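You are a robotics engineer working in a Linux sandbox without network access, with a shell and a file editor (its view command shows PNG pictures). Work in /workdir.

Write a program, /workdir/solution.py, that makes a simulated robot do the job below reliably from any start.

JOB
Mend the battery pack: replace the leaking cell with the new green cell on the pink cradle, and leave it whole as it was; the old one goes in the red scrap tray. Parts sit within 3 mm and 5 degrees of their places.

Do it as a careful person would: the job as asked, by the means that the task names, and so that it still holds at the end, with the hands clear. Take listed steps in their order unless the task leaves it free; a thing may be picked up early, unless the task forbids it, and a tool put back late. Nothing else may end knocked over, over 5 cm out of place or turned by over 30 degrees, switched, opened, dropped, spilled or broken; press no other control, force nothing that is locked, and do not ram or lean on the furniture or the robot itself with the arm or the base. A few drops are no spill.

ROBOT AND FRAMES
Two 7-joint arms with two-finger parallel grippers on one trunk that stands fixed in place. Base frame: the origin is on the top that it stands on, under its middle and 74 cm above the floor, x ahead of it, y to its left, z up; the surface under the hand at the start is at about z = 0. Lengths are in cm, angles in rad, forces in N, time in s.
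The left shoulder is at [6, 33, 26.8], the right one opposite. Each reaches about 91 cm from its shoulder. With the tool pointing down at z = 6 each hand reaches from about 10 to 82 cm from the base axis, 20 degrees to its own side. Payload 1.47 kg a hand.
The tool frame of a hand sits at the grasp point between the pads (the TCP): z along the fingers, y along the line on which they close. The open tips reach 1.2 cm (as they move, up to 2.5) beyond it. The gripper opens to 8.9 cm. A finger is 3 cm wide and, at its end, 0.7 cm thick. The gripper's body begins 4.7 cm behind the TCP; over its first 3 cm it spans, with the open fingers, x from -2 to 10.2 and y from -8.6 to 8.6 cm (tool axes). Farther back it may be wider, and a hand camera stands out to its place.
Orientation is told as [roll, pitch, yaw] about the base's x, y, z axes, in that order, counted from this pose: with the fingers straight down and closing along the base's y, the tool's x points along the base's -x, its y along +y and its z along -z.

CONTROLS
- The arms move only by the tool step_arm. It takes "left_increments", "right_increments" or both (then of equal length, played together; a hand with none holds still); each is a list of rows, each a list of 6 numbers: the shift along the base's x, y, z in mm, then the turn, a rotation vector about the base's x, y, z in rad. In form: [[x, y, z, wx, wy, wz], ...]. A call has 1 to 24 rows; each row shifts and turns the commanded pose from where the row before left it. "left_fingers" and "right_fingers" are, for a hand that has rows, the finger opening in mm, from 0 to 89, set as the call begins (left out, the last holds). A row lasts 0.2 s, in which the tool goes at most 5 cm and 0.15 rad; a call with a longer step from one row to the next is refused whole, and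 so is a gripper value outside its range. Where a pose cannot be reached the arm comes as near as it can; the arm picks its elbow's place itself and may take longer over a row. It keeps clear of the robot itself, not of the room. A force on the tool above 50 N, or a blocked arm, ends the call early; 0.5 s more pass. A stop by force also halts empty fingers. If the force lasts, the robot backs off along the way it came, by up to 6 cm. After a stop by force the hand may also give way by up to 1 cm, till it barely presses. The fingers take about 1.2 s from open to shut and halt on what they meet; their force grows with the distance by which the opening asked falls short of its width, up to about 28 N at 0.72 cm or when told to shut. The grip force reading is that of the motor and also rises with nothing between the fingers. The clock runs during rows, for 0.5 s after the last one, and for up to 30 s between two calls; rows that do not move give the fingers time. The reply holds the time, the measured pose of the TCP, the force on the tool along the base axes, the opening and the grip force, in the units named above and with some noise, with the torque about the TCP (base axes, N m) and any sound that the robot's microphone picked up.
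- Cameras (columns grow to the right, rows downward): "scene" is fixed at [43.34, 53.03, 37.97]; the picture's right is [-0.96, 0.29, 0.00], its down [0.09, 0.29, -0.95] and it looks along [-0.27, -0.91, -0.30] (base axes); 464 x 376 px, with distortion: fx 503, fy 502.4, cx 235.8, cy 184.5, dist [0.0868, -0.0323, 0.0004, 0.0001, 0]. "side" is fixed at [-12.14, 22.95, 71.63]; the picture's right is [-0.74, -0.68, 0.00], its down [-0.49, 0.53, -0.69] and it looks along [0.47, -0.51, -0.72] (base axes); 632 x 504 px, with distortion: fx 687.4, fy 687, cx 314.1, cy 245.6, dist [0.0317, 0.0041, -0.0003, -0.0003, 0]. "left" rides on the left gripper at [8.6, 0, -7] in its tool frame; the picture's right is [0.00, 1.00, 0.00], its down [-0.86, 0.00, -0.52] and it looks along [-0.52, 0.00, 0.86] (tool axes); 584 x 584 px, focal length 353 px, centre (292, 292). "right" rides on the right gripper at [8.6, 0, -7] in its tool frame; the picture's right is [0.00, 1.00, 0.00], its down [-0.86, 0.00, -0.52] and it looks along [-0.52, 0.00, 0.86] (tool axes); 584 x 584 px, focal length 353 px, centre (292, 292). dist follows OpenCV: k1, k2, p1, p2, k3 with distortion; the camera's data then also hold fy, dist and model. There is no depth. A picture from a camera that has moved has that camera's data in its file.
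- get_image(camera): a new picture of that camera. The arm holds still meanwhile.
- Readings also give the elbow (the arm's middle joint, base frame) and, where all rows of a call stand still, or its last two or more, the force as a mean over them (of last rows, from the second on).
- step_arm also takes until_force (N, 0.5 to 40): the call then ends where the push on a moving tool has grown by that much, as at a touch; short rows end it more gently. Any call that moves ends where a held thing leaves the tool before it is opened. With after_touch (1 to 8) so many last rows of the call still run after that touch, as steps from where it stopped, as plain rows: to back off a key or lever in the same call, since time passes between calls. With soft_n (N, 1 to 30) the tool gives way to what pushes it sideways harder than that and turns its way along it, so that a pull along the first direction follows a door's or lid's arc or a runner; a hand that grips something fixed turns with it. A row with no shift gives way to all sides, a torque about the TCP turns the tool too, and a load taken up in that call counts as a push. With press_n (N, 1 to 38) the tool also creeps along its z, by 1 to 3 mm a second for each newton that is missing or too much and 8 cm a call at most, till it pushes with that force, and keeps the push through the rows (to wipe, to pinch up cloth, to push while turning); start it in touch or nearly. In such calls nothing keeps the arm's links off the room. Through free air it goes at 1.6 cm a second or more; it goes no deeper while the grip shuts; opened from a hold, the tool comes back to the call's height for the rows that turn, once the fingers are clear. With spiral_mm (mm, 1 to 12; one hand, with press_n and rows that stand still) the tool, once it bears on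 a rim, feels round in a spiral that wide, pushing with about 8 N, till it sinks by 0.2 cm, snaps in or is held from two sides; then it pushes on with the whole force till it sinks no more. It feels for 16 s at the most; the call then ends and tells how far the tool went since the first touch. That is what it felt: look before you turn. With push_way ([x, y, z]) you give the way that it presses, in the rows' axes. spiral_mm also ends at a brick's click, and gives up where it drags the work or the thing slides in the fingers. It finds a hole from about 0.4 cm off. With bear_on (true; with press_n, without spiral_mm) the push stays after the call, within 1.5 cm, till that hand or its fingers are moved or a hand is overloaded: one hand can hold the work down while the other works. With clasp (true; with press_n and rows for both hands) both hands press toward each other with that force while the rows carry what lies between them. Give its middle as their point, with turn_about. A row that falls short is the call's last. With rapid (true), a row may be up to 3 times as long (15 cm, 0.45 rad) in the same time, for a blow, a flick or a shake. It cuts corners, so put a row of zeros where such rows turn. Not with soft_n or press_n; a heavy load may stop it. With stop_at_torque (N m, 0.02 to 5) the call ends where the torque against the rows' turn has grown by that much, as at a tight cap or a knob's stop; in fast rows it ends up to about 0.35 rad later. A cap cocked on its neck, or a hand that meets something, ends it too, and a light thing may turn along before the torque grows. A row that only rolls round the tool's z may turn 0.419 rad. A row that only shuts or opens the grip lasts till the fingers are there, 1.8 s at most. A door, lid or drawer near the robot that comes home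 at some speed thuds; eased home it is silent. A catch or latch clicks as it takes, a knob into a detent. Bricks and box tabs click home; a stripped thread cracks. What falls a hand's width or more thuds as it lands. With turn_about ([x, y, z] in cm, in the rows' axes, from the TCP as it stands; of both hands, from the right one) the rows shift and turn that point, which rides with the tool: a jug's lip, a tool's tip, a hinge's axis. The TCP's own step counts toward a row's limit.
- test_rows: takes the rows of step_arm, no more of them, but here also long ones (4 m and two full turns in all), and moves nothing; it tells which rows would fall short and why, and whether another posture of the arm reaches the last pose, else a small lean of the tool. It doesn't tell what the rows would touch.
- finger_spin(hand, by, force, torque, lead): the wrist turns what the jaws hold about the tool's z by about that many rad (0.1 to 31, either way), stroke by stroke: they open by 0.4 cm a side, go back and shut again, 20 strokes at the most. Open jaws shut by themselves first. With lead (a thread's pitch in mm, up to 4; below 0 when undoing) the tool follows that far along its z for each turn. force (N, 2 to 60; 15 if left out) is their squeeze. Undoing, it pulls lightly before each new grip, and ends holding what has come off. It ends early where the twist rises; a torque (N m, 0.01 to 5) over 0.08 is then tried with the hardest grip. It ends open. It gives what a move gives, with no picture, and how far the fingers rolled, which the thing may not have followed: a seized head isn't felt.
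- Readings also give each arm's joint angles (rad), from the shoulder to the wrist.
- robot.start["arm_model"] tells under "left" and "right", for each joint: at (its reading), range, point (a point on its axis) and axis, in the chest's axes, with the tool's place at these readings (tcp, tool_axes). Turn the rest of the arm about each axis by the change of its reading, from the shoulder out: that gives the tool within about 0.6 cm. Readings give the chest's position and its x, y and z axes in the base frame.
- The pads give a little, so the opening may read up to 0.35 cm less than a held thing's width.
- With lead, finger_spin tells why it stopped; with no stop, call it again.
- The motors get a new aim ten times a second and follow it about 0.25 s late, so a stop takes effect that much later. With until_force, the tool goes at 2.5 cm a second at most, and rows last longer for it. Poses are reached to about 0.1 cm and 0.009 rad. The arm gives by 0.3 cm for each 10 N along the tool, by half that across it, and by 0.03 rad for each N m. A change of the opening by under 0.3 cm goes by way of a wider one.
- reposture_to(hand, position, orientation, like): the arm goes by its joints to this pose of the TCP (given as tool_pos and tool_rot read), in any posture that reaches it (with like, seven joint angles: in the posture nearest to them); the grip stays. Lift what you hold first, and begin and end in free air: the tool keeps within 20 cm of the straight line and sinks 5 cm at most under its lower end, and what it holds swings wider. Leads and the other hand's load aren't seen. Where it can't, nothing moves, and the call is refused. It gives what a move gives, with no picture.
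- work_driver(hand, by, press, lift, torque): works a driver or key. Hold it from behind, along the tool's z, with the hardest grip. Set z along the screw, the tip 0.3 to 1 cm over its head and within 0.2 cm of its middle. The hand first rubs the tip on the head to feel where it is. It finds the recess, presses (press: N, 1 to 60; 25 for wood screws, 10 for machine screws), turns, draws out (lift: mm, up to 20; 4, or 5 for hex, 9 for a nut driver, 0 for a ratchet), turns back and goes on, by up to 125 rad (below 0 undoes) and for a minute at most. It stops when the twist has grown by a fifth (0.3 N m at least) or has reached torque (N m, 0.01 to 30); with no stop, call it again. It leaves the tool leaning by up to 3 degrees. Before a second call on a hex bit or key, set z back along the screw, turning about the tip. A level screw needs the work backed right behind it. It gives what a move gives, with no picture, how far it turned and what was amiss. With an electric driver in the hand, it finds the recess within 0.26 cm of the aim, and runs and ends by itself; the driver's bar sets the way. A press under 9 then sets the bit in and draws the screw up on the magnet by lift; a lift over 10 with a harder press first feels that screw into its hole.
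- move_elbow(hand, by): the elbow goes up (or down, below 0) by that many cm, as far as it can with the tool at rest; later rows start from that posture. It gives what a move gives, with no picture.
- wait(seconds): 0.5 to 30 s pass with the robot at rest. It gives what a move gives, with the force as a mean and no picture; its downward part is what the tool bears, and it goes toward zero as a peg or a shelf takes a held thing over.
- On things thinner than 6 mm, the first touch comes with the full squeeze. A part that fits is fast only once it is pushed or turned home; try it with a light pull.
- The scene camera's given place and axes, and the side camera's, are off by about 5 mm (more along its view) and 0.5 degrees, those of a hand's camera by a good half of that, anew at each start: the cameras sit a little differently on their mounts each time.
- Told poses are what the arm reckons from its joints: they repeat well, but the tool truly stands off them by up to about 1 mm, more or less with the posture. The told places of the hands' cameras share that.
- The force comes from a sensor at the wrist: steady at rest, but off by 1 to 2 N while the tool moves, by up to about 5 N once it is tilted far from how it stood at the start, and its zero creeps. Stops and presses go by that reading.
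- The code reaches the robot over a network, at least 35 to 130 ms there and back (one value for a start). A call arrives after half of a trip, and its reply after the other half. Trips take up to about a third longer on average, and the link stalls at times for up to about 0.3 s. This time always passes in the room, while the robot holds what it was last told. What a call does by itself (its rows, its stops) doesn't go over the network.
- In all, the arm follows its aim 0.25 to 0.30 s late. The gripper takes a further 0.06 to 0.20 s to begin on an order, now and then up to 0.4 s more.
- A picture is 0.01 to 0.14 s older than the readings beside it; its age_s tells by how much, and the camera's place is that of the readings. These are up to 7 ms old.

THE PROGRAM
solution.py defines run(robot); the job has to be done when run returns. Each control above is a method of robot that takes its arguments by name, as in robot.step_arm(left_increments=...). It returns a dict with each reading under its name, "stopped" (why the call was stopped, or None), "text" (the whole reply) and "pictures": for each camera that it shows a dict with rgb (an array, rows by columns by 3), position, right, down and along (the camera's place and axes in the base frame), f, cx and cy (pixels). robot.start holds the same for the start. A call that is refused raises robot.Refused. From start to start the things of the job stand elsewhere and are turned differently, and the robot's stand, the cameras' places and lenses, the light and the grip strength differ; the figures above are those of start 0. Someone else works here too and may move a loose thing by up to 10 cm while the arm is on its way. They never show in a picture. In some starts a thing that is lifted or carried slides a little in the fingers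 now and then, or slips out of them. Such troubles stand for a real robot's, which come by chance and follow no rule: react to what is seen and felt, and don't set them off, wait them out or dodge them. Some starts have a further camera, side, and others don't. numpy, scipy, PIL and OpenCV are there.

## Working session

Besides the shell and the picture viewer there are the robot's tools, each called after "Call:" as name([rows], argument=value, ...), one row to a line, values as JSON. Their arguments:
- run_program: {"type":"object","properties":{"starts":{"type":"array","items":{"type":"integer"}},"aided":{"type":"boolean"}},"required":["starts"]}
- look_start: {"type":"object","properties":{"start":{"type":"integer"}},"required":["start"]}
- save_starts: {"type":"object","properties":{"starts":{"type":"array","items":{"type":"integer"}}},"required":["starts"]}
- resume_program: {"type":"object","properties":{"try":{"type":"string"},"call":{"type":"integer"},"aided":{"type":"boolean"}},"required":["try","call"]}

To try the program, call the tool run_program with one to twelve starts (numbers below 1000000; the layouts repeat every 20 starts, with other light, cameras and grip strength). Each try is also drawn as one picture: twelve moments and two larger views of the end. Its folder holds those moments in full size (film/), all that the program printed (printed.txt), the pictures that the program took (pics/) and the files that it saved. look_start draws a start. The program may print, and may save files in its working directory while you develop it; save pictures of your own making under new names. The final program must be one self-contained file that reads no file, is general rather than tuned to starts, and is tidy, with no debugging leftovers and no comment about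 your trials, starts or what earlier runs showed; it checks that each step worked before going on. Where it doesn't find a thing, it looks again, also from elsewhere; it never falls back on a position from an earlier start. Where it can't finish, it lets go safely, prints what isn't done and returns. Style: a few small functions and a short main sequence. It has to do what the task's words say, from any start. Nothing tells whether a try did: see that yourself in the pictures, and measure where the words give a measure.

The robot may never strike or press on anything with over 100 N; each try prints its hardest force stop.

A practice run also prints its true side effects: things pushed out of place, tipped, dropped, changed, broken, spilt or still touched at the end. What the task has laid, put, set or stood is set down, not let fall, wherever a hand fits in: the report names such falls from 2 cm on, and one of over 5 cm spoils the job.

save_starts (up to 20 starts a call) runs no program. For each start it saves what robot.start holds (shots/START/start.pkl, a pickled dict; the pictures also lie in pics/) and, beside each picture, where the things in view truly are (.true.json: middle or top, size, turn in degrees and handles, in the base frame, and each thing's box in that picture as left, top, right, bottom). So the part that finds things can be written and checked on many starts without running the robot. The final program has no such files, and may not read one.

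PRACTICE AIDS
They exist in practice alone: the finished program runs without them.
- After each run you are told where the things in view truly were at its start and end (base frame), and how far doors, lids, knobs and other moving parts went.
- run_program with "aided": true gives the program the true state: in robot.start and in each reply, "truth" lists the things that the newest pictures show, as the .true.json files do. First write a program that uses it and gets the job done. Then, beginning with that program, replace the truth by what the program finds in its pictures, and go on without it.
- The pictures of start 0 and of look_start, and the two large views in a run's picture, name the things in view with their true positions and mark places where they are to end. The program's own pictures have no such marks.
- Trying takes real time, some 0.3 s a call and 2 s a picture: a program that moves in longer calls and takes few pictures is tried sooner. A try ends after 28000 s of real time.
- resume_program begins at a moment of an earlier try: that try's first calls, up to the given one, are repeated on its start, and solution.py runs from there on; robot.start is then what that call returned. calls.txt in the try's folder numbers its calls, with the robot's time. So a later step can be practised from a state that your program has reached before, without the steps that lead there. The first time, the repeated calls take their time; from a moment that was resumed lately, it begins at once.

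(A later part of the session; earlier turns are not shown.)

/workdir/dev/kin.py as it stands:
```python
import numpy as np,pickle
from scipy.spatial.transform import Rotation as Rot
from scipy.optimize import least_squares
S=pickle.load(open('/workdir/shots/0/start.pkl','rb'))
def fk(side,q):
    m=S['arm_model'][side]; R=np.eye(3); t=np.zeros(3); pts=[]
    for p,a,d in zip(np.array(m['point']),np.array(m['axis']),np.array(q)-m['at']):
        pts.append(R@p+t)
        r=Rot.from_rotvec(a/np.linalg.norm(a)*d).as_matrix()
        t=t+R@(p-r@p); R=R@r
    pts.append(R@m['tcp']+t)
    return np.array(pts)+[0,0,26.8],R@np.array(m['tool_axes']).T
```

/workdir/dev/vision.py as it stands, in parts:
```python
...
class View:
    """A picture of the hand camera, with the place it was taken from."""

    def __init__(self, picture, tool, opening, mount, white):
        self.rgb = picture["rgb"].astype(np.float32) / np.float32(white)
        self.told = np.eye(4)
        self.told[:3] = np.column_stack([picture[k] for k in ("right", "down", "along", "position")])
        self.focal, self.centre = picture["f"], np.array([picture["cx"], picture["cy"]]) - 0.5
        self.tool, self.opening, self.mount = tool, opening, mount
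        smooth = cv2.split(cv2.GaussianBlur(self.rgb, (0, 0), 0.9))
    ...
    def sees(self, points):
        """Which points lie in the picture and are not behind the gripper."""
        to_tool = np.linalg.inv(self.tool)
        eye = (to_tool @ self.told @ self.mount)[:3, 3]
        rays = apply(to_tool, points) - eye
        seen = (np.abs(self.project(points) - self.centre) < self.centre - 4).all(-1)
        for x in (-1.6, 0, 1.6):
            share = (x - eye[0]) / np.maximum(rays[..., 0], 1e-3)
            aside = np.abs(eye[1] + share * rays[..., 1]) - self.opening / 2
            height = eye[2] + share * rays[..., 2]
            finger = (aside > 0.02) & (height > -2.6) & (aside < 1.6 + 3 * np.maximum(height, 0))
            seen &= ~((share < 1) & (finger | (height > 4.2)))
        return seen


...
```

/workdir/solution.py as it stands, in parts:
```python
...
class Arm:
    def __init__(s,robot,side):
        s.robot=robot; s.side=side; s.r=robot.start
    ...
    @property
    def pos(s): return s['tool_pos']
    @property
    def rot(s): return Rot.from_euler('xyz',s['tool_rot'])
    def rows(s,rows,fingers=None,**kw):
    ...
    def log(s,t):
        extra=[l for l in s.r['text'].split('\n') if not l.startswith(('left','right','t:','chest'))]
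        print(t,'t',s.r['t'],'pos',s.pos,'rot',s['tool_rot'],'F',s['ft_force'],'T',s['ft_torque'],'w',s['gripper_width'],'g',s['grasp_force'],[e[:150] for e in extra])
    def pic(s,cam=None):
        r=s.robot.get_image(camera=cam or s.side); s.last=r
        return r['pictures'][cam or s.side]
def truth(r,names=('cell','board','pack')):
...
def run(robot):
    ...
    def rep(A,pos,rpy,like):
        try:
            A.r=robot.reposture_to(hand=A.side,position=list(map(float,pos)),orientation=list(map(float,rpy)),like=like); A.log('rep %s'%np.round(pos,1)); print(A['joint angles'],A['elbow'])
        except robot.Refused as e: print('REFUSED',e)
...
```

View /workdir/pics/a.png

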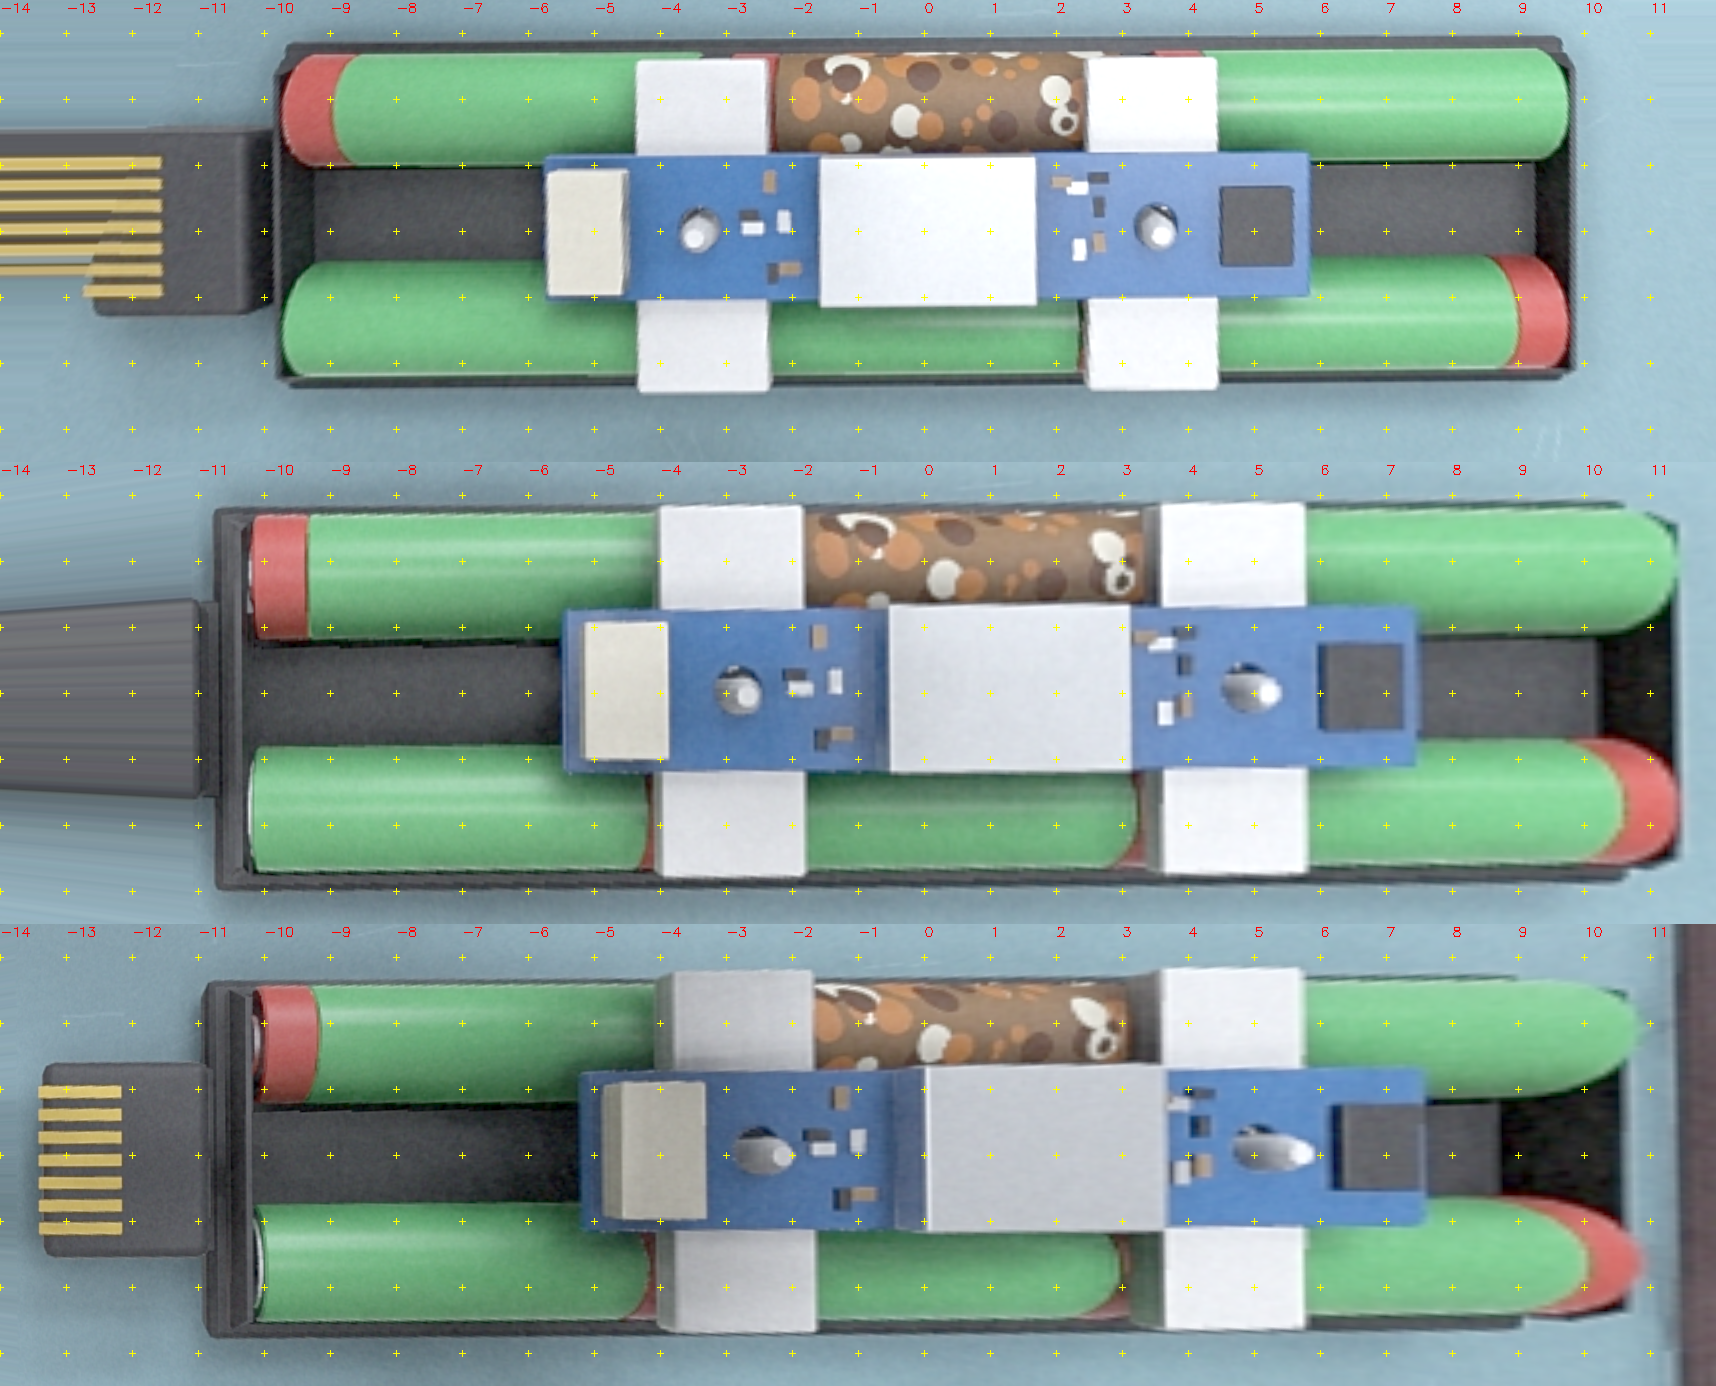

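```bash
cd /workdir; python3 - <<'E'
import sys; sys.path.insert(0,'dev')
from kin import *
np.set_printoptions(precision=2,suppress=True,linewidth=200)
D=np.diag([-1.,1,-1])
lo,hi=np.array(S['arm_model']['right']['range']).T
R=Rot.from_euler('z',np.pi/2).as_matrix()@D
for p,q1 in(([44,-27,56],1.9),([42,-27,54],2.1),([44,-26,54],1.9)):
  def f(q):
    P,M=fk('right',q); return np.r_[P[-1]-p,20*Rot.from_matrix(M@R.T).as_rotvec(),q[0]-q1]
  r=least_squares(f,[1.9,.3,-1.9,1.2,0.2,2,1.5],bounds=(lo,hi)); print(r.x,r.cost,fk('right',r.x)[0][3:5].ravel())
E
cat > core.py <<'E'
"""Mend the battery pack: open it, swap the leaking cell for the new one and build it up again.

The left hand does the work, guided by its camera; the right hand holds the shell down
while the lid is pulled off. Lengths are in cm, angles in rad, poses are 4 x 4 matrices.
"""
from dataclasses import dataclass

import cv2
import numpy as np
from scipy import ndimage
from scipy.optimize import least_squares
from scipy.spatial.transform import Rotation


class Trouble(Exception):
    """A step did not work out."""


# ------------------------------------------------------------------ geometry

def pose(x=0.0, y=0.0, z=0.0, roll=0.0, pitch=0.0, yaw=0.0):
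    frame = np.eye(4)
    frame[:3, :3] = Rotation.from_euler("xyz", [roll, pitch, yaw]).as_matrix()
    frame[:3, 3] = x, y, z
    return frame


def numbers(frame):
    """The arguments of pose() for a frame, with the yaw inside the left wrist's range."""
    roll, pitch, yaw = Rotation.from_matrix(frame[:3, :3]).as_euler("xyz")
    return np.r_[frame[:3, 3], roll, pitch, (yaw + 1.2) % (2 * np.pi) - 1.2]


def apply(frame, points):
    return np.asarray(points) @ frame[:3, :3].T + frame[:3, 3]


def relative(base, frame):
    return np.linalg.inv(base) @ frame


def apart(a, b):
    """Distance and angle between two poses."""
    gap = relative(a, b)
    return np.linalg.norm(gap[:3, 3]), Rotation.from_matrix(gap[:3, :3]).magnitude()


def near(a, b, distance, angle):
    return np.all(np.less(apart(a, b), (distance, angle)))


def at_height(frame, z):
    return pose(z=z - frame[2, 3]) @ frame


def path(stops, pace=3.5):
    """Poses, one row apart, along straight lines through the stops."""
    frames = [stops[0]]
    for a, b in zip(stops, stops[1:]):
        change = numbers(b) - numbers(a)
        count = int(max(np.linalg.norm(change[:3]) / pace, np.abs(change[3:]).sum() / 0.14)) + 1
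        frames += [pose(*numbers(a) + change * (i + 1) / count) for i in range(count)]
    return frames


def rows_along(frames):
    return [np.r_[10 * (b - a)[:3, 3], Rotation.from_matrix(b[:3, :3] @ a[:3, :3].T).as_rotvec()].tolist()
            for a, b in zip(frames, frames[1:])]


def box(length, width, foot, top, x=0.0):
    """A box, as the function that gives its silhouette from an eye."""
    corners = np.array([[x + i * length / 2, j * width / 2, z]
                        for i in (-1, 1) for j in (-1, 1) for z in (foot, top)])

    def silhouette(eye, project):
        return corners[cv2.convexHull(project(corners).astype(np.float32), returnPoints=False).ravel()]
    return silhouette


def sleeve(start, end, radius=0.9):
    """A cylinder's wall along x, as the function that gives its silhouette from an eye."""
    def silhouette(eye, project):
        spread = np.arccos(radius / max(np.hypot(eye[1], eye[2]), 1.1 * radius))
        angles = np.arctan2(eye[2], eye[1]) + np.linspace(-spread, spread, 11)
        return np.array([[x, radius * np.cos(a), radius * np.sin(a)]
                         for x, arc in ((start, angles), (end, angles[::-1])) for a in arc])
    return silhouette


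# ------------------------------------------------------------------ the pack and its parts
# A part's x runs along the pack, away from the connector; the fingers close along its y.

@dataclass
class Thing:
    name: str
    model: list              # (shape, colour cue) pairs
    top: float               # height of what is seen of it, over its origin
    rest: float = 0.0        # height of its origin when it lies on the table
    width: float = 0.0       # between the fingers
    grasp: float = 0.0       # height of the tool over its origin
    room: tuple = (0, 0)     # table space for it and the fingers
    reversible: bool = True  # looks the same after half a turn
    frame: np.ndarray = None


SHELL = [(box(21.6, 5.9, 0, 0.92), "dark"), (box(2.6, 3.0, 0.2, 1.6, -12.1), "dark"),
         (box(1.25, 2.34, 1.66, 1.66, -12.82), "warm")]
LID = [(box(13.0, 3.6, 2.5, 2.5), "white")]
BOARD = [(box(11.6, 2.2, 0, 0.16), "blue"), (box(3.2, 2.2, 0.6, 0.6), "white"),
         (box(1.2, 1.8, 0.16, 0.56, -5.05), "white")]
CLAMP = [(box(2.0, 5.1, 1.0, 1.4), "white")]
NEW_CELL = [(sleeve(-3.2, 2.4), "green"), (sleeve(2.4, 3.2), "red")]
OLD_CELL = [(sleeve(-3.2, 2.4), "warm"), (sleeve(2.4, 3.2), "red")]
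TRAY = [(box(12.0, 9.0, 1.0, 2.2), "red")]

HALF_TURN = pose(yaw=np.pi)
LID_SEAT = pose(z=0.98)
BOARD_SEAT = pose(z=2.5)
CLAMP_SEATS = [pose(x, z=1.1) for x in (-3.45, 3.45)]
CELL_SEATS = [pose(x, y, 1.2, yaw=yaw) for x in (-6.9, 0, 6.9) for y, yaw in ((1.7, np.pi), (-1.7, 0))]
CONNECTOR = (-12.9, 0, 1.7)

CARRY = 6.8  # tool height at which a held part clears everything on the table
LOOKOUTS = [pose(x, y, z, pitch=0.35, yaw=np.pi / 2)
            for x, y, z in ((25, -21, 29), (17, -14, 22), (31, -6, 24), (29, -32, 20))]

GRID = 0.2
TABLE = np.stack(np.meshgrid(np.arange(-6, 58, GRID), np.arange(-52, 16, GRID), 0, indexing="ij"), -1)[:, :, 0]
ROBOT_FEET = [(0, 0), (6, -33)]

# ------------------------------------------------------------------ seeing

CUES = {
    "white": lambda r, g, b: np.minimum(np.minimum(r, g), b),
    "dark": lambda r, g, b: -1.5 * np.minimum((g + b) / 2, 0.7),
    "green": lambda r, g, b: 2 * np.maximum(g - np.maximum(r, b), 0),
    "red": lambda r, g, b: 2 * np.maximum(r + b - 2 * np.maximum(g, b), 0),
    "blue": lambda r, g, b: 3 * np.maximum(b - g, 0),
    "warm": lambda r, g, b: 3 * np.maximum(np.minimum(r, g) - b, 0),
}
LYING = np.array([1, 1, 0, 0, 0, 0.3])  # how freely a fit may change each of the six numbers of a pose
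HELD = np.array([1, 0.1, 0.3, 0, 0.1, 0.01])


class View:
    """A picture of the hand camera, with the place it was taken from."""

    def __init__(self, picture, tool, opening, mount, white):
        self.rgb = cv2.GaussianBlur((picture["rgb"] / white).astype(np.float32), (0, 0), 0.9)
        self.cues = {name: cue(*cv2.split(self.rgb)) for name, cue in CUES.items()}
        self.told = np.eye(4)
        self.told[:3] = np.column_stack([picture[key] for key in ("right", "down", "along", "position")])
        self.focal, self.centre = picture["f"], np.array([picture["cx"], picture["cy"]]) - 0.5
        self.tool, self.opening, self.mount = tool, opening, mount

    def project(self, points):
        local = apply(np.linalg.inv(self.told @ self.mount), points)
        return local[..., :2] / np.maximum(local[..., 2:], 0.5) * self.focal + self.centre

    def eye(self, frame):
        return relative(frame, self.told @ self.mount)[:3, 3]

    def sees(self, points):
        """Which points lie in the picture and are not behind the gripper."""
        eye = self.eye(self.tool)
        rays = apply(np.linalg.inv(self.tool), points) - eye
        seen = (np.abs(self.project(points) - self.centre) < self.centre - 4).all(-1)
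        for x in (-1.6, 0, 1.6):
            share = (x - eye[0]) / np.maximum(rays[..., 0], 1e-3)
            aside = np.abs(eye[1] + share * rays[..., 1]) - self.opening / 2
            height = eye[2] + share * rays[..., 2]
            finger = (aside > 0.05) & (height > -2.6) & (aside < 1.6 + 3 * np.maximum(height, 0))
            seen &= ~((share < 1) & (finger | (height > 4.2)))
        return seen


def sample(image, pixels):
    return cv2.remap(image, pixels.astype(np.float32), None, cv2.INTER_LINEAR, borderMode=cv2.BORDER_REPLICATE)


def outline(shape, eye, project, most=160):
    """Points spread along a shape's silhouette, and their outward normals in the picture."""
    loop = shape(eye, project)
    pixels = project(loop)
    sides = np.roll(pixels, -1, 0) - pixels
    lengths = np.linalg.norm(sides, axis=1) + 1e-9
    ends = np.cumsum(lengths)
    count = int(np.clip(ends[-1] / 4, 8, most))
    along = (np.arange(count) + 0.5) * ends[-1] / count
    i = np.searchsorted(ends, along)
    share = ((ends[i] - along) / lengths[i])[:, None]
    outward = np.sign(cv2.contourArea(pixels.astype(np.float32), True)) * np.array([1, -1])
    return share * loop[i] + (1 - share) * np.roll(loop, -1, 0)[i], sides[i, ::-1] * outward / lengths[i, None]


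def match_edges(view, model, frame, reach):
    """Rows of (outline point, its normal, the edge found along that normal, whether there is one)."""
    steps = np.arange(-reach - 1, reach + 1.1, 0.25)
    found = []
    for shape, cue in model:
        points, normals = outline(shape, view.eye(frame), lambda p: view.project(apply(frame, p)))
        pixels = view.project(apply(frame, points))
        profile = sample(view.cues[cue], pixels[:, None] + steps[:, None] * normals[:, None])
        fall = profile[:, :-8] - profile[:, 8:]
        peak = (fall >= np.roll(fall, 1, 1)) & (fall >= np.roll(fall, -1, 1))
        best = np.argmax(fall * peak / (1 + (steps[4:-4] / reach) ** 2), axis=1)
        strong = fall[np.arange(len(best)), best] > 0.04
        edges = pixels + steps[4 + best, None] * normals
        found.append(np.c_[points, normals, edges, strong][view.sees(apply(frame, points))])
    return np.vstack(found)


def edge_errors(view, matches, frame):
    gaps = view.project(apply(frame, matches[:, :3])) - matches[:, 5:7]
    return (gaps * matches[:, 3:5]).sum(1) * matches[:, 7]


def fit(view, model, frame, freedom=LYING):
    """Move a model onto its edges in the picture; give the share of its outline found, and its pose."""
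    for reach in (14, 8, 4, 3):
        matches = match_edges(view, model, frame, reach)
        if len(matches) < 20:
            return 0.0, frame
        shift = least_squares(lambda s: np.r_[edge_errors(view, matches, frame @ pose(*s * freedom)), s],
                              np.zeros(6), loss="cauchy", f_scale=reach / 4, max_nfev=8).x
        frame = frame @ pose(*shift * freedom)
    return np.mean((np.abs(edge_errors(view, matches, frame)) < 1.3) * matches[:, 7]), frame


def best_fit(view, model, guesses, freedom=LYING):
    return max((fit(view, model, guess, freedom) for guess in guesses), key=lambda result: result[0])


def candidates(view, thing, z, allowed):
    """The likeliest poses at height z, from sliding the thing's outline over a top view of the table."""
    plane = TABLE + [0, 0, z + thing.top]
    pixels, seen, pad = view.project(plane), view.sees(plane), 80
    maps = {cue: np.pad(sample(view.cues[cue], pixels), pad, "edge") for _, cue in thing.model}
    yaws = np.arange(0, 2 * np.pi, np.pi / 30)
    scores = np.zeros((len(yaws), *seen.shape), np.float32)
    for score, yaw in zip(scores, yaws):
        for shape, cue in thing.model:
            def from_above(points):
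                return apply(pose(yaw=yaw), points)[:, :2] / GRID + pad
            points, normals = outline(shape, (0, 0, 100), from_above, most=28)
            for point, normal in zip(from_above(points), normals):
                inner, outer = (maps[cue][i:i + seen.shape[0], j:j + seen.shape[1]]
                                for i, j in np.rint([point - 1.8 * normal, point + 1.8 * normal]).astype(int))
                score += np.clip(inner - outer, -0.1, 0.2)
    best, poses = scores.max(0) * seen * allowed, []
    for _ in range(4):
        i, j = np.unravel_index(best.argmax(), best.shape)
        poses.append(pose(*TABLE[i, j, :2], z, yaw=yaws[scores[:, i, j].argmax()]))
        best[distance_from(TABLE[i, j]) < 1.5] = 0
    return poses


def distance_from(point):
    return np.linalg.norm(TABLE[..., :2] - np.asarray(point)[:2], axis=-1)


def footprint(frame, length, width):
    return (np.abs(apply(np.linalg.inv(frame), TABLE)[..., :2]) < [length / 2, width / 2]).all(-1)


def map_table(view, pack):
    """Where the mat is bare, where the table is, and how high the leaflet and the robot stand over it."""
    colour = cv2.GaussianBlur(sample(view.rgb, view.project(TABLE)), (0, 0), 1)
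    light = colour.mean(-1) + 1e-3
    r, g, b = cv2.split(colour / light[..., None])
    seen, ahead = view.sees(TABLE), TABLE[..., 0] - pack[0, 3]
    mat = seen & (g - r > 0.15) & (b - g > 0) & (b - g < 0.3) & (light > 0.25)
    plain = seen & (np.ptp([r, g, b], axis=0) < 0.17) & (light > 0.4)
    patches, _ = ndimage.label(plain & (ahead > 6))
    leaflet = (patches > 0) & (np.bincount(patches.ravel())[patches] * GRID ** 2 > 80)
    heights = 1.4 * GRID * np.cumsum(np.maximum.accumulate(leaflet), axis=0)
    for foot in ROBOT_FEET:
        heights[distance_from(foot) < 7.5] = 14
    return mat, plain & (ahead < 0) & (TABLE[..., 0] > 4) & (heights == 0), heights


# ------------------------------------------------------------------ moving

class Hand:
    def __init__(self, robot, side):
        self.robot, self.side, self.reply = robot, side, robot.start

    def read(self, name):
        return self.reply[f"{self.side}_{name}"]

    @property
    def frame(self):
        return pose(*self.read("tool_pos"), *self.read("tool_rot"))

    def step(self, rows, opening=None, **options):
        """Play rows; tell whether they all ran."""
        if opening is not None:
            options[f"{self.side}_fingers"] = float(np.clip(10 * opening, 0, 89))
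        for i in range(0, len(rows), 24):
            self.reply = self.robot.step_arm(**{f"{self.side}_increments": rows[i:i + 24]}, **options)
            if self.reply["stopped"]:
                return False
        return True

    def stay(self, rows=2, opening=None, **options):
        self.step([[0.0] * 6] * rows, opening, **options)

    def move(self, *stops, opening=None, pace=3.5):
        self.step(rows_along(path([self.frame, *stops], pace)), opening)
        if not near(self.frame, stops[-1], 0.7, 0.06):
            raise Trouble(f"the {self.side} hand did not get where it should")

    def settle(self, target):
        for _ in range(4):
            if not near(self.frame, target, 0.05, 0.007):
                self.move(target)

    def lower(self, target, force=3.0):
        """Go gently toward a pose; tell whether something was touched on the way."""
        return not self.step(rows_along(path([self.frame, target], 0.2)), until_force=force)

    def rise(self, z=CARRY):
        if self.frame[2, 3] < z - 0.2:
            self.move(at_height(self.frame, z), pace=1.0)

    def reposture(self, target, like):
        place = numbers(target).tolist()
        self.reply = self.robot.reposture_to(hand=self.side, position=place[:3], orientation=place[3:], like=like)

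    def reaches(self, stops):
        rows = rows_along(path([self.frame, *stops], 1.2)[::-8][::-1])
        return not rows or "fall short" not in self.robot.test_rows(**{f"{self.side}_increments": rows})["text"]


class Bench:
    """The two hands, and what is known of the things before them."""

    def __init__(self, robot):
        self.robot, self.hand, self.helper = robot, Hand(robot, "left"), Hand(robot, "right")
        self.mount, self.white = np.eye(4), np.full(3, 180.0)
        self.heights = np.zeros(TABLE.shape[:2])
        self.held = self.in_hand = None
        self.shell = Thing("shell", SHELL, top=1.0, reversible=False)
        self.tray = Thing("scrap tray", TRAY, top=2.0)
        self.lid = Thing("lid", LID, top=2.5, rest=LID_SEAT[2, 3], width=5.9, grasp=2.6, room=(23, 9))
        self.board = Thing("guard board", BOARD, top=0.3, width=2.2, grasp=2.58, room=(13.5, 6), reversible=False)
        self.clamps = [Thing("cell clamp", CLAMP, top=1.3, width=5.1, grasp=2.92, room=(4.5, 9))
                       for _ in CLAMP_SEATS]
        self.new_cell, self.old_cell = (
            Thing(name, model, top=0.0, rest=0.9, width=1.8, grasp=2.25, room=(8.5, 6), reversible=False)
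            for name, model in (("new cell", NEW_CELL), ("leaking cell", OLD_CELL)))

    # Getting about

    def clear(self, frame):
        """Whether the gripper and its camera, at this pose, stay off the leaflet and the robot's feet."""
        points = apply(frame, [(-10.5, -2, 5), (-10.5, 2, 5), (0, -7.5, 4), (0, 7.5, 4), (5, 0, 8)])
        cells = ((points - TABLE[0, 0]) / GRID)[:, :2].T
        return np.all(points[:, 2] > ndimage.map_coordinates(self.heights, cells, order=0, mode="nearest") + 1)

    def route(self, target):
        """Stops that lead to a pose, turning where there is room; None if there is no such way."""
        here = self.hand.frame
        spots = [here, target] + ([] if self.shell.frame is None else [at_height(self.shell.frame, CARRY)])
        for spot in spots:
            stops = [pose(*spot[:3, 3], *numbers(frame)[3:]) for frame in (here, target)] + [target]
            if apart(here, target)[1] < 0.4:
                stops = [target]
            if all(map(self.clear, path([here, *stops])[2:])) and self.hand.reaches(stops):
                return stops
        return None

    def travel(self, *targets, opening=None):
        """Go over everything on the table to the first of these poses that can be reached."""
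        self.hand.rise()
        for target in targets:
            stops = self.route(target)
            if stops:
                return self.hand.move(*stops, opening=None if self.held else opening)
        raise Trouble("there is no clear way for the hand")

    def park_helper(self):
        self.helper.reposture(pose(44, -26, 54, yaw=np.pi / 2), [1.9, 0.3, -2.0, 1.25, 0.3, 1.95, 1.45])

    # Looking

    def look(self):
        picture = self.robot.get_image(camera="left")["pictures"]["left"]
        return View(picture, self.hand.frame, self.hand.read("gripper_width"), self.mount, self.white)

    def look_from(self, *targets, opening=8.9):
        self.travel(*targets, opening=opening)
        self.hand.stay(1)
        return self.look()

    def search(self, thing):
        """Look over the whole table for a thing, from one place after another."""
        allowed = np.ones(TABLE.shape[:2], bool)
        if thing is self.new_cell:
            allowed = ~footprint(self.shell.frame, 22, 6)
        for lookout in LOOKOUTS:
            view = self.look_from(lookout)
            share, frame = best_fit(view, thing.model, candidates(view, thing, thing.rest, allowed))
            if share > 0.55:
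                if thing.reversible and thing.frame is not None and apart(frame, thing.frame)[1] > np.pi / 2:
                    frame = frame @ HALF_TURN
                thing.frame = frame
                return view
        raise Trouble(f"the {thing.name} is nowhere to be seen")

    def locate(self, thing, turned=False):
        """Bring the hand over a thing and measure its pose from there; search for it if it is gone."""
        for _ in range(5):
            over = pose(*thing.frame[:2, 3], CARRY, yaw=numbers(thing.frame)[5])
            if thing is self.shell:
                over = over @ pose(-4.6, z=0.6)
            ways = [over @ HALF_TURN, over] if turned else [over, over @ HALF_TURN]
            view = self.look_from(*ways, opening=thing.width + 1.4 if thing.width else 8.9)
            share, frame = fit(view, thing.model, thing.frame)
            if share < 0.45:
                self.search(thing)
                continue
            steady, thing.frame = near(frame, thing.frame, 0.5, 0.1), frame
            if steady:
                return view
        raise Trouble(f"the {thing.name} cannot be made out")

    def calibrate(self):
        """Find the closed pack, and learn from its label how the camera sits and what white looks like."""
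        view = self.search(self.lid)
        ends = [at_height(self.lid.frame, 0) @ turn for turn in (np.eye(4), HALF_TURN)]
        self.shell.frame = best_fit(view, SHELL, ends)[1]
        label = np.stack(np.meshgrid(np.linspace(-6, 6, 60), np.linspace(-1.6, 1.6, 16), 2.5), -1)[:, :, 0]
        tint = np.percentile(sample(view.rgb, view.project(apply(self.lid.frame, label))), 90, axis=(0, 1))
        self.white, view.rgb = self.white * tint, view.rgb / tint.astype(np.float32)
        self.heights = map_table(view, self.shell.frame)[2]
        views = [self.look_from(self.shell.frame @ pose(x, y, z, yaw=yaw)) for x, y, z, yaw in
                 ((-2.5, 0, 9, 0), (3, -3, 14, 0), (0, -3, 10, np.pi / 2), (2, 0, 8, np.pi))]
        guess, spread, state = self.shell.frame @ LID_SEAT, np.r_[[0.3] * 3, [0.006] * 3, 1, 1, 0.05], np.zeros(9)

        def lid_at(values):
            *mount, x, y, yaw = values * spread
            for each in views:
                each.mount = pose(*mount)
            return guess @ pose(x, y, yaw=yaw)

        def errors(values):
            lid = lid_at(values)
            return np.concatenate([edge_errors(*pair, lid) for pair in zip(views, matches)] + [values])

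        for reach in (30, 16, 8, 4, 3):
            matches = [match_edges(each, LID, lid_at(state), reach) for each in views]
            state = least_squares(errors, state, loss="soft_l1", f_scale=reach / 5).x
        if np.median(np.abs(errors(state))) > 0.8 or min(np.mean(each[:, 7]) for each in matches) < 0.7:
            raise Trouble("the pictures of the pack do not agree")
        self.lid.frame, self.mount = lid_at(state), views[0].mount
        self.shell.frame = at_height(self.lid.frame, 0)

    def free_spot(self, thing):
        """A bare place near the pack to lay a part aside."""
        for lookout in LOOKOUTS:
            mat, table, self.heights = map_table(self.look_from(lookout), self.shell.frame)
            taken = ndimage.binary_opening(~(mat | table), iterations=2)
            for other in (self.lid, self.board, *self.clamps, self.new_cell):
                if other is not thing and other.frame is not None and other.frame[2, 3] < other.rest + 0.2:
                    taken |= footprint(other.frame, other.room[0] - 1, other.room[1] - 1)
            places = []
            for turn in (0, np.pi / 2):
                yaw = numbers(self.shell.frame)[5] - turn
                kernel = footprint(pose(*TABLE[70, 70], yaw=yaw), *thing.room)[:141, :141]
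                blocked = cv2.filter2D(np.float32(taken), -1, np.float32(kernel)) > 0.5
                margin = np.minimum(GRID * ndimage.distance_transform_edt(~blocked), 1.5)
                unwanted = mat if thing is self.lid else table * (2 if thing.model is CLAMP else 0)
                cost = distance_from(thing.frame[:2, 3]) - 3 * margin + 6 * unwanted + 4 * turn + 1e3 * blocked
                places.append((cost.min(), pose(*TABLE.reshape(-1, 3)[cost.argmin()][:2], thing.rest, yaw=yaw)))
            cost, place = min(places, key=lambda each: each[0])
            if cost < 100:
                return place
        raise Trouble(f"there is no room to lay the {thing.name} aside")

    def find_leak(self):
        """The seat of the one cell in the open pack that is brown instead of green."""
        for x in (-1, -4, 2):
            view = self.look_from(self.shell.frame @ pose(x, z=12))
            stripe = [[(along, across, 0.8) for along in np.linspace(-1.6, 1.6, 12)] for across in (-0.3, 0, 0.3)]
            rust = [sample(view.cues["warm"] - view.cues["green"],
                           view.project(apply(self.shell.frame @ seat, stripe))).mean() for seat in CELL_SEATS]
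            if max(rust) > 0:
                return CELL_SEATS[np.argmax(rust)]
        raise Trouble("no leaking cell is to be seen")

    # Handling

    def grip(self, thing, turned=False):
        self.locate(thing, turned)
        grasps = [thing.frame @ pose(z=thing.grasp, yaw=yaw) for yaw in (0, np.pi)]
        grasp = min(grasps, key=lambda frame: apart(frame, self.hand.frame)[1])
        self.hand.move(pose(z=1.8) @ grasp, opening=thing.width + 0.8)
        self.hand.settle(pose(z=1.8) @ grasp)
        self.hand.lower(grasp, force=4)
        if self.hand.frame[2, 3] > grasp[2, 3] + 0.3:
            raise Trouble(f"the fingers do not get down beside the {thing.name}")
        self.hand.stay(opening=thing.width - 1.3)
        self.held, self.in_hand = thing, relative(self.hand.frame, thing.frame)
        if not self.holding():
            raise Trouble(f"the fingers did not close on the {thing.name}")

    def holding(self):
        return self.held is not None and abs(self.hand.read("gripper_width") - self.held.width) < 0.4

    def check_hold(self):
        """See how the part sits in the fingers now; tell whether that is as before."""
        if not self.holding():
            raise Trouble(f"the {self.held.name} slipped out of the fingers")
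        view = self.look()
        before = view.tool @ self.in_hand
        share, frame = best_fit(view, self.held.model, [before @ pose(x) for x in (0, -0.6, 0.6)], HELD)
        if share < 0.4:
            raise Trouble(f"the {self.held.name} sits badly in the fingers")
        self.in_hand = relative(view.tool, frame)
        return near(frame, before, 0.08, 0.03)

    def set_down(self, goal, above=0.5):
        """Carry the held part to a pose and lower it till it bears; give how much too high it stands."""
        self.travel(at_height(goal @ np.linalg.inv(self.in_hand), CARRY))
        self.check_hold()
        for _ in range(3):
            self.hand.settle(pose(z=above) @ goal @ np.linalg.inv(self.in_hand))
            if self.check_hold():
                break
        if not self.hand.lower(pose(z=-0.5) @ goal @ np.linalg.inv(self.in_hand)):
            raise Trouble(f"there is nothing under the {self.held.name}")
        return (self.hand.frame @ self.in_hand - goal)[2, 3]

    def release(self, frame):
        thing, self.held = self.held, None
        thing.frame = frame
        self.hand.stay(opening=thing.width + 0.7)
        self.hand.rise()

    def free_hands(self):
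        """After a failed step: lay down what is still held where it came from, and lift the hand."""
        if self.holding():
            self.set_down(self.held.frame, above=2.3)
        if self.held:
            self.release(self.held.frame)
        self.hand.rise()


# ------------------------------------------------------------------ the steps of the job

def hold_shell_down(bench):
    """Press the right hand's shut fingers on the connector, leaning away from that arm's own foot."""
    helper, tip = bench.helper, apply(bench.shell.frame, CONNECTOR)
    lean = np.clip((34 - np.linalg.norm(tip[:2] - ROBOT_FEET[1])) / 32, 0, 0.7)
    contact = pose(*tip, roll=lean, yaw=numbers(bench.shell.frame)[5]) @ pose(z=2.5)
    helper.reposture(pose(y=-1, z=8) @ contact, [1.9, 0.35, -1.8, 2.75, 0.45, 1.3, 1.35])
    helper.move(pose(z=1.2) @ contact)
    if not helper.lower(pose(z=-0.4) @ contact, force=4):
        raise Trouble("the connector is not under the right hand")
    helper.stay(5, press_n=15, bear_on=True, push_way=[0, 0, -1])


def unlatch_lid(bench):
    hand, lid = bench.hand, bench.lid
    bench.grip(lid, turned=True)
    bench.shell.frame = at_height(lid.frame, 0)
    try:
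        hold_shell_down(bench)
        hand.step([[0, 0, 1.5, 0, 0, 0]] * 9)
    finally:
        if bench.helper.frame[2, 3] < CARRY:
            bench.helper.move(pose(y=-0.3, z=1) @ bench.helper.frame, pose(y=-2, z=8) @ bench.helper.frame)
        bench.park_helper()


def open_pack(bench):
    bench.lid.rest = 0.0
    spot = bench.free_spot(bench.lid)
    unlatch_lid(bench)
    bench.set_down(spot)
    bench.release(spot)
    bench.locate(bench.shell)


def lay_aside(bench, thing, seat):
    thing.frame = bench.shell.frame @ seat
    spot = bench.free_spot(thing)
    bench.grip(thing)
    bench.set_down(spot)
    bench.release(spot)


def scrap(bench, seat):
    cell, tray = bench.old_cell, bench.tray
    cell.frame = bench.shell.frame @ seat
    bench.search(tray)
    bench.grip(cell, turned=seat[0, 0] < 0)
    away = tray.frame[:2, 3] - (6, 33)
    tool = pose(yaw=np.pi / 2)
    if np.linalg.norm(away) > 66:
        tool = pose(roll=0.45, yaw=np.pi)
    goal = pose(*tray.frame[:2, 3], 1.3, *numbers(tool @ bench.in_hand)[3:])
    bench.set_down(goal, above=1.0)
    bench.hand.move(pose(z=0.2) @ bench.hand.frame)
    bench.release(goal)


def install(bench, thing, seat, above):
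    if thing is bench.lid:
        bench.locate(bench.shell)
    bench.grip(thing, turned=seat[0, 0] < 0)
    for _ in range(3):
        if thing is not bench.lid:
            bench.locate(bench.shell)
        if bench.set_down(bench.shell.frame @ seat, above) < 0.35:
            break
    else:
        raise Trouble(f"the {thing.name} does not go into its place")
    if thing is bench.lid:
        bench.hand.stay(8, press_n=20)
    bench.release(bench.shell.frame @ seat)


def attempt(bench, step, *arguments):
    for tries_left in (2, 1, 0):
        try:
            return step(bench, *arguments)
        except (Trouble, bench.robot.Refused) as trouble:
            print(f"Setback: {trouble}")
            bench.free_hands()
            if not tries_left:
                raise


def run(robot):
    bench = Bench(robot)
    bench.hand.move(at_height(bench.hand.frame, 33))
    bench.helper.move(at_height(bench.helper.frame, 40), opening=0)
    bench.park_helper()
    bench.hand.move(pose(30, -8, 33))
    attempt(bench, Bench.calibrate)
    attempt(bench, Bench.search, bench.new_cell)
    attempt(bench, open_pack)
    leak = attempt(bench, Bench.find_leak)
    clamps = [(clamp, seat) for clamp, seat in zip(bench.clamps, CLAMP_SEATS) if apart(seat, leak)[0] < 5]
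    for part, seat in [(bench.board, BOARD_SEAT)] + clamps:
        attempt(bench, lay_aside, part, seat)
    attempt(bench, scrap, leak)
    attempt(bench, install, bench.new_cell, leak, 2.0)
    for clamp, seat in clamps:
        attempt(bench, install, clamp, seat, 2.3)
    attempt(bench, install, bench.board, BOARD_SEAT, 0.9)
    attempt(bench, install, bench.lid, LID_SEAT, 2.3)
    bench.look_from(LOOKOUTS[0])
E
sed -i 's/^@dataclass$/@dataclass(eq=False)/' core.py
python3 - <<'E'
s=open('/workdir/core.py').read()
s=s.replace('''        rows = rows_along(path([self.frame, *stops], 1.2)[::-8][::-1])
        return not rows or "fall short"''','''        frames = path([self.frame, *stops], 1.2)
        rows = rows_along(frames[:-1:len(frames) // 24 + 1] + frames[-1:])
        return "fall short"''')
open('/workdir/core.py','w').write(s)
E
cat > dev/tail.py <<'E'


# ---- development harness (not part of the final program)
import sys, time, traceback, pickle
np.set_printoptions(precision=2, suppress=True, linewidth=220)
_log = open("log.txt", "w", buffering=1); _depth = [0]; _n = [0]; _truth = [None]; _calls = [0]; _t = [0]
def _p(*a): print(f"{_calls[0]:3d} {_t[0]:5.0f} " + " " * _depth[0] + " ".join(map(str, a)), file=_log)
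def _s(v):
    if isinstance(v, np.ndarray) and v.shape == (4, 4): return "(%.2f %.2f %.2f|%.3f %.3f %.3f)" % tuple(numbers(v))
    if isinstance(v, Thing): return v.name
    if isinstance(v, (Bench, View)): return ""
    if isinstance(v, Hand): return v.side
    if isinstance(v, (list, tuple)): return "[" + " ".join(map(_s, v)) + "]"
    if isinstance(v, float): return "%.2f" % v
    return getattr(v, "__name__", str(v))
def _wrap(f):
    def g(*a, **k):
        _p(f.__name__, *map(_s, a), *map(_s, k.values())); _depth[0] += 1
        try:
            r = f(*a, **k)
            if r is not None and _s(r): _p("->", _s(r))
            if f.__name__ in ("lower", "settle"): _p("at", _s(a[0].frame), a[0].read("ft_force"))
            if f.__name__ in ("grip", "check_hold"): _p("in_hand", _s(a[0].in_hand), a[0].hand.read("gripper_width"))
            return r
        except Exception as e:
            if not hasattr(e, "_seen"): _p("!!", repr(e)); e._seen = 1
            raise
        finally: _depth[0] -= 1
    g.__name__ = f.__name__
    return g
for _k, _v in list(vars(Bench).items()):
    if callable(_v) and _k not in ("__init__", "clear", "route", "look", "look_from", "holding", "travel", "others"): setattr(Bench, _k, _wrap(_v))
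for _k in ("lower", "settle"): setattr(Hand, _k, _wrap(getattr(Hand, _k)))
attempt = _wrap(attempt)
_names = {id(SHELL): "shell", id(LID): "lid", id(BOARD): "board", id(CLAMP): "clamp", id(NEW_CELL): "green cell", id(OLD_CELL): "leaking", id(TRAY): "red scrap"}
_mid = {"shell": (-1.3, 0, 1.5), "lid": (0, 0, 1.25), "board": (0, 0, .3), "clamp": (0, 0, .7), "red scrap": (0, 0, 1.1)}
_quiet = [0]; _fits = []
def _fitwrap(f):
    def g(view, model, guess, *a):
        _quiet[0] += 1
        try: r = f(view, model, guess, *a)
        finally: _quiet[0] -= 1
        if not _quiet[0] and r[1] is not None:
            n = _names.get(id(model), "?"); c = apply(r[1], _mid.get(n, (0, 0, 0))); e = ""
            ts = [t for t in view.truth or [] if n in t["name"] and "centre" in t]
            if ts:
                t = min(ts, key=lambda t: np.linalg.norm(c - t["centre"])); e = f"err {c - t['centre']} yaw {t['yaw']} tilt {t['tilt']}"
            _p("fit", f"v{view.n}", n, "%.2f" % r[0], _s(r[1]), e)
            _fits.append((view.n, n, r[0], r[1])); pickle.dump(_fits, open("fits.pkl", "wb"))
        return r
    return g
fit = _fitwrap(fit); best_fit = _fitwrap(best_fit)
_init = View.__init__; _views = {}
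def _vinit(self, picture, *a):
    _init(self, picture, *a); _n[0] += 1; self.n = _n[0]; self.truth = _truth[0]
    _views[self.n] = ({k: v for k, v in picture.items() if k != "rgb"}, a, self.truth); pickle.dump(_views, open("views.pkl", "wb"))
View.__init__ = _vinit
class _Robot:
    def __init__(s, r): s.r = r; s.start = r.start; s.Refused = r.Refused
    def __getattr__(s, name):
        def call(**k):
            _calls[0] += 1
            r = getattr(s.r, name)(**k); _t[0] = r.get("t", _t[0])
            t = r.get("truth"); _truth[0] = t["things"] if isinstance(t, dict) else t
            for l in r["text"].split("\n"):
                if l and not l.startswith(("left_", "right_", "t:", "chest", "taken", "every row", "left joints", "right joints", "hardest", "stops so far")) and "as much as was asked" not in l: _p("##", name, l[:170])
            if name == "reposture_to": _p("joints", r[k["hand"] + "_joint angles"])
            return r
        return call
_run = run
def run(robot):
    t0 = time.time()
    try: _run(_Robot(robot))
    except Exception: _p(traceback.format_exc()); print("EXC", traceback.format_exc()[-300:])
    _p("real", time.time() - t0, "cpu", time.process_time())
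E
cat core.py dev/tail.py > solution.py; python3 -c "import core"
```

```text
[ 1.97 -0.15 -1.59  0.99 -0.18  2.14  1.86] 0.003719497246139948 [ 12.56 -34.99  55.77  36.65 -29.19  80.64]
[ 2.1   0.24 -2.22  1.23  0.22  2.06  1.54] 1.239422814302299e-28 [  7.6  -27.47  56.01  34.4  -26.73  78.68]
[ 1.9   0.16 -1.94  1.14  0.17  2.05  1.61] 2.122300281465744e-28 [  9.69 -28.62  56.01  36.4  -26.28  78.68]
```

Call:
run_program(starts=[0], aided=true)

```text
start 0: the program ran to its end; ended at 193 s after 135 calls; force stops 0; side effects: none; picture: runs/009_start0/film.png
truly, at the start (base frame, cm): green cell middle [14.9, -15.3, 0.9], turned -109.0 degrees; battery pack lid middle [28.3, -11.0, 2.2], turned -90.0 degrees; scrap top [29.8, -33.2, 0.4], turned 0.0 degrees; red scrap tray middle [29.8, -33.2, 1.1], turned 0.0 degrees; battery leaflet middle [56.3, -23.2, 13.3], turned -87.0 degrees; battery pack shell middle [28.3, -12.3, 1.5], turned -90.0 degrees; pink cradle middle [28.3, 6.2, 0.5], turned 0.0 degrees; copier memory module middle [44.3, 15.9, 2.3], turned -90.0 degrees; black power module middle [34.8, 17.4, 2.7], turned -90.0 degrees; knurled thumb nut middle [27.8, 15.2, 2.4], turned 90.0 degrees; copier memory module middle [44.3, 19.9, 2.3], turned -90.0 degrees; parts rack middle [37.3, 20.4, 0.9], turned -90.0 degrees; knurled thumb nut middle [27.8, 20.7, 2.4], turned 90.0 degrees; gold heat sink middle [34.8, 24.4, 2.8], turned -90.0 degrees; square case fan middle [44.3, 24.9, 3.4], turned -90.0 degrees
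truly, at the end (base frame, cm): green cell middle [14.9, -15.3, 0.9], turned -109.0 degrees; battery pack lid middle [28.3, -11.0, 2.3], turned -90.0 degrees; scrap top [29.8, -33.2, 0.4], turned 0.0 degrees; battery pack shell middle [28.2, -12.3, 1.5], turned -90.0 degrees; pink cradle middle [28.3, 6.2, 0.5], turned 0.0 degrees; red scrap tray middle [29.8, -33.2, 1.1], turned 0.0 degrees; knurled thumb nut middle [27.8, 15.2, 2.4], turned 90.0 degrees; black power module middle [34.8, 17.4, 2.7], turned -90.0 degrees; battery leaflet middle [56.3, -23.2, 13.3], turned -87.0 degrees; copier memory module middle [44.3, 15.9, 2.3], turned -90.0 degrees; knurled thumb nut middle [27.8, 20.7, 2.4], turned 90.0 degrees; parts rack middle [37.3, 20.4, 0.9], turned -90.0 degrees; purple boot stick middle [27.8, 25.4, 3.3], turned -90.0 degrees
Setback: there is no clear way for the hand
Setback: there is no clear way for the hand
Setback: there is no clear way for the hand
EXC t_down
    self.travel(at_height(goal @ np.linalg.inv(self.in_hand), CARRY))
    ~~~~~~~~~~~^^^^^^^^^^^^^^^^^^^^^^^^^^^^^^^^^^^^^^^^^^^^^^^^^^^^^^
  File "solution.py", line 382, in travel
    raise Trouble("there is no clear way for the hand")
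<run_path>.Trouble: there is no clear way for the hand
```

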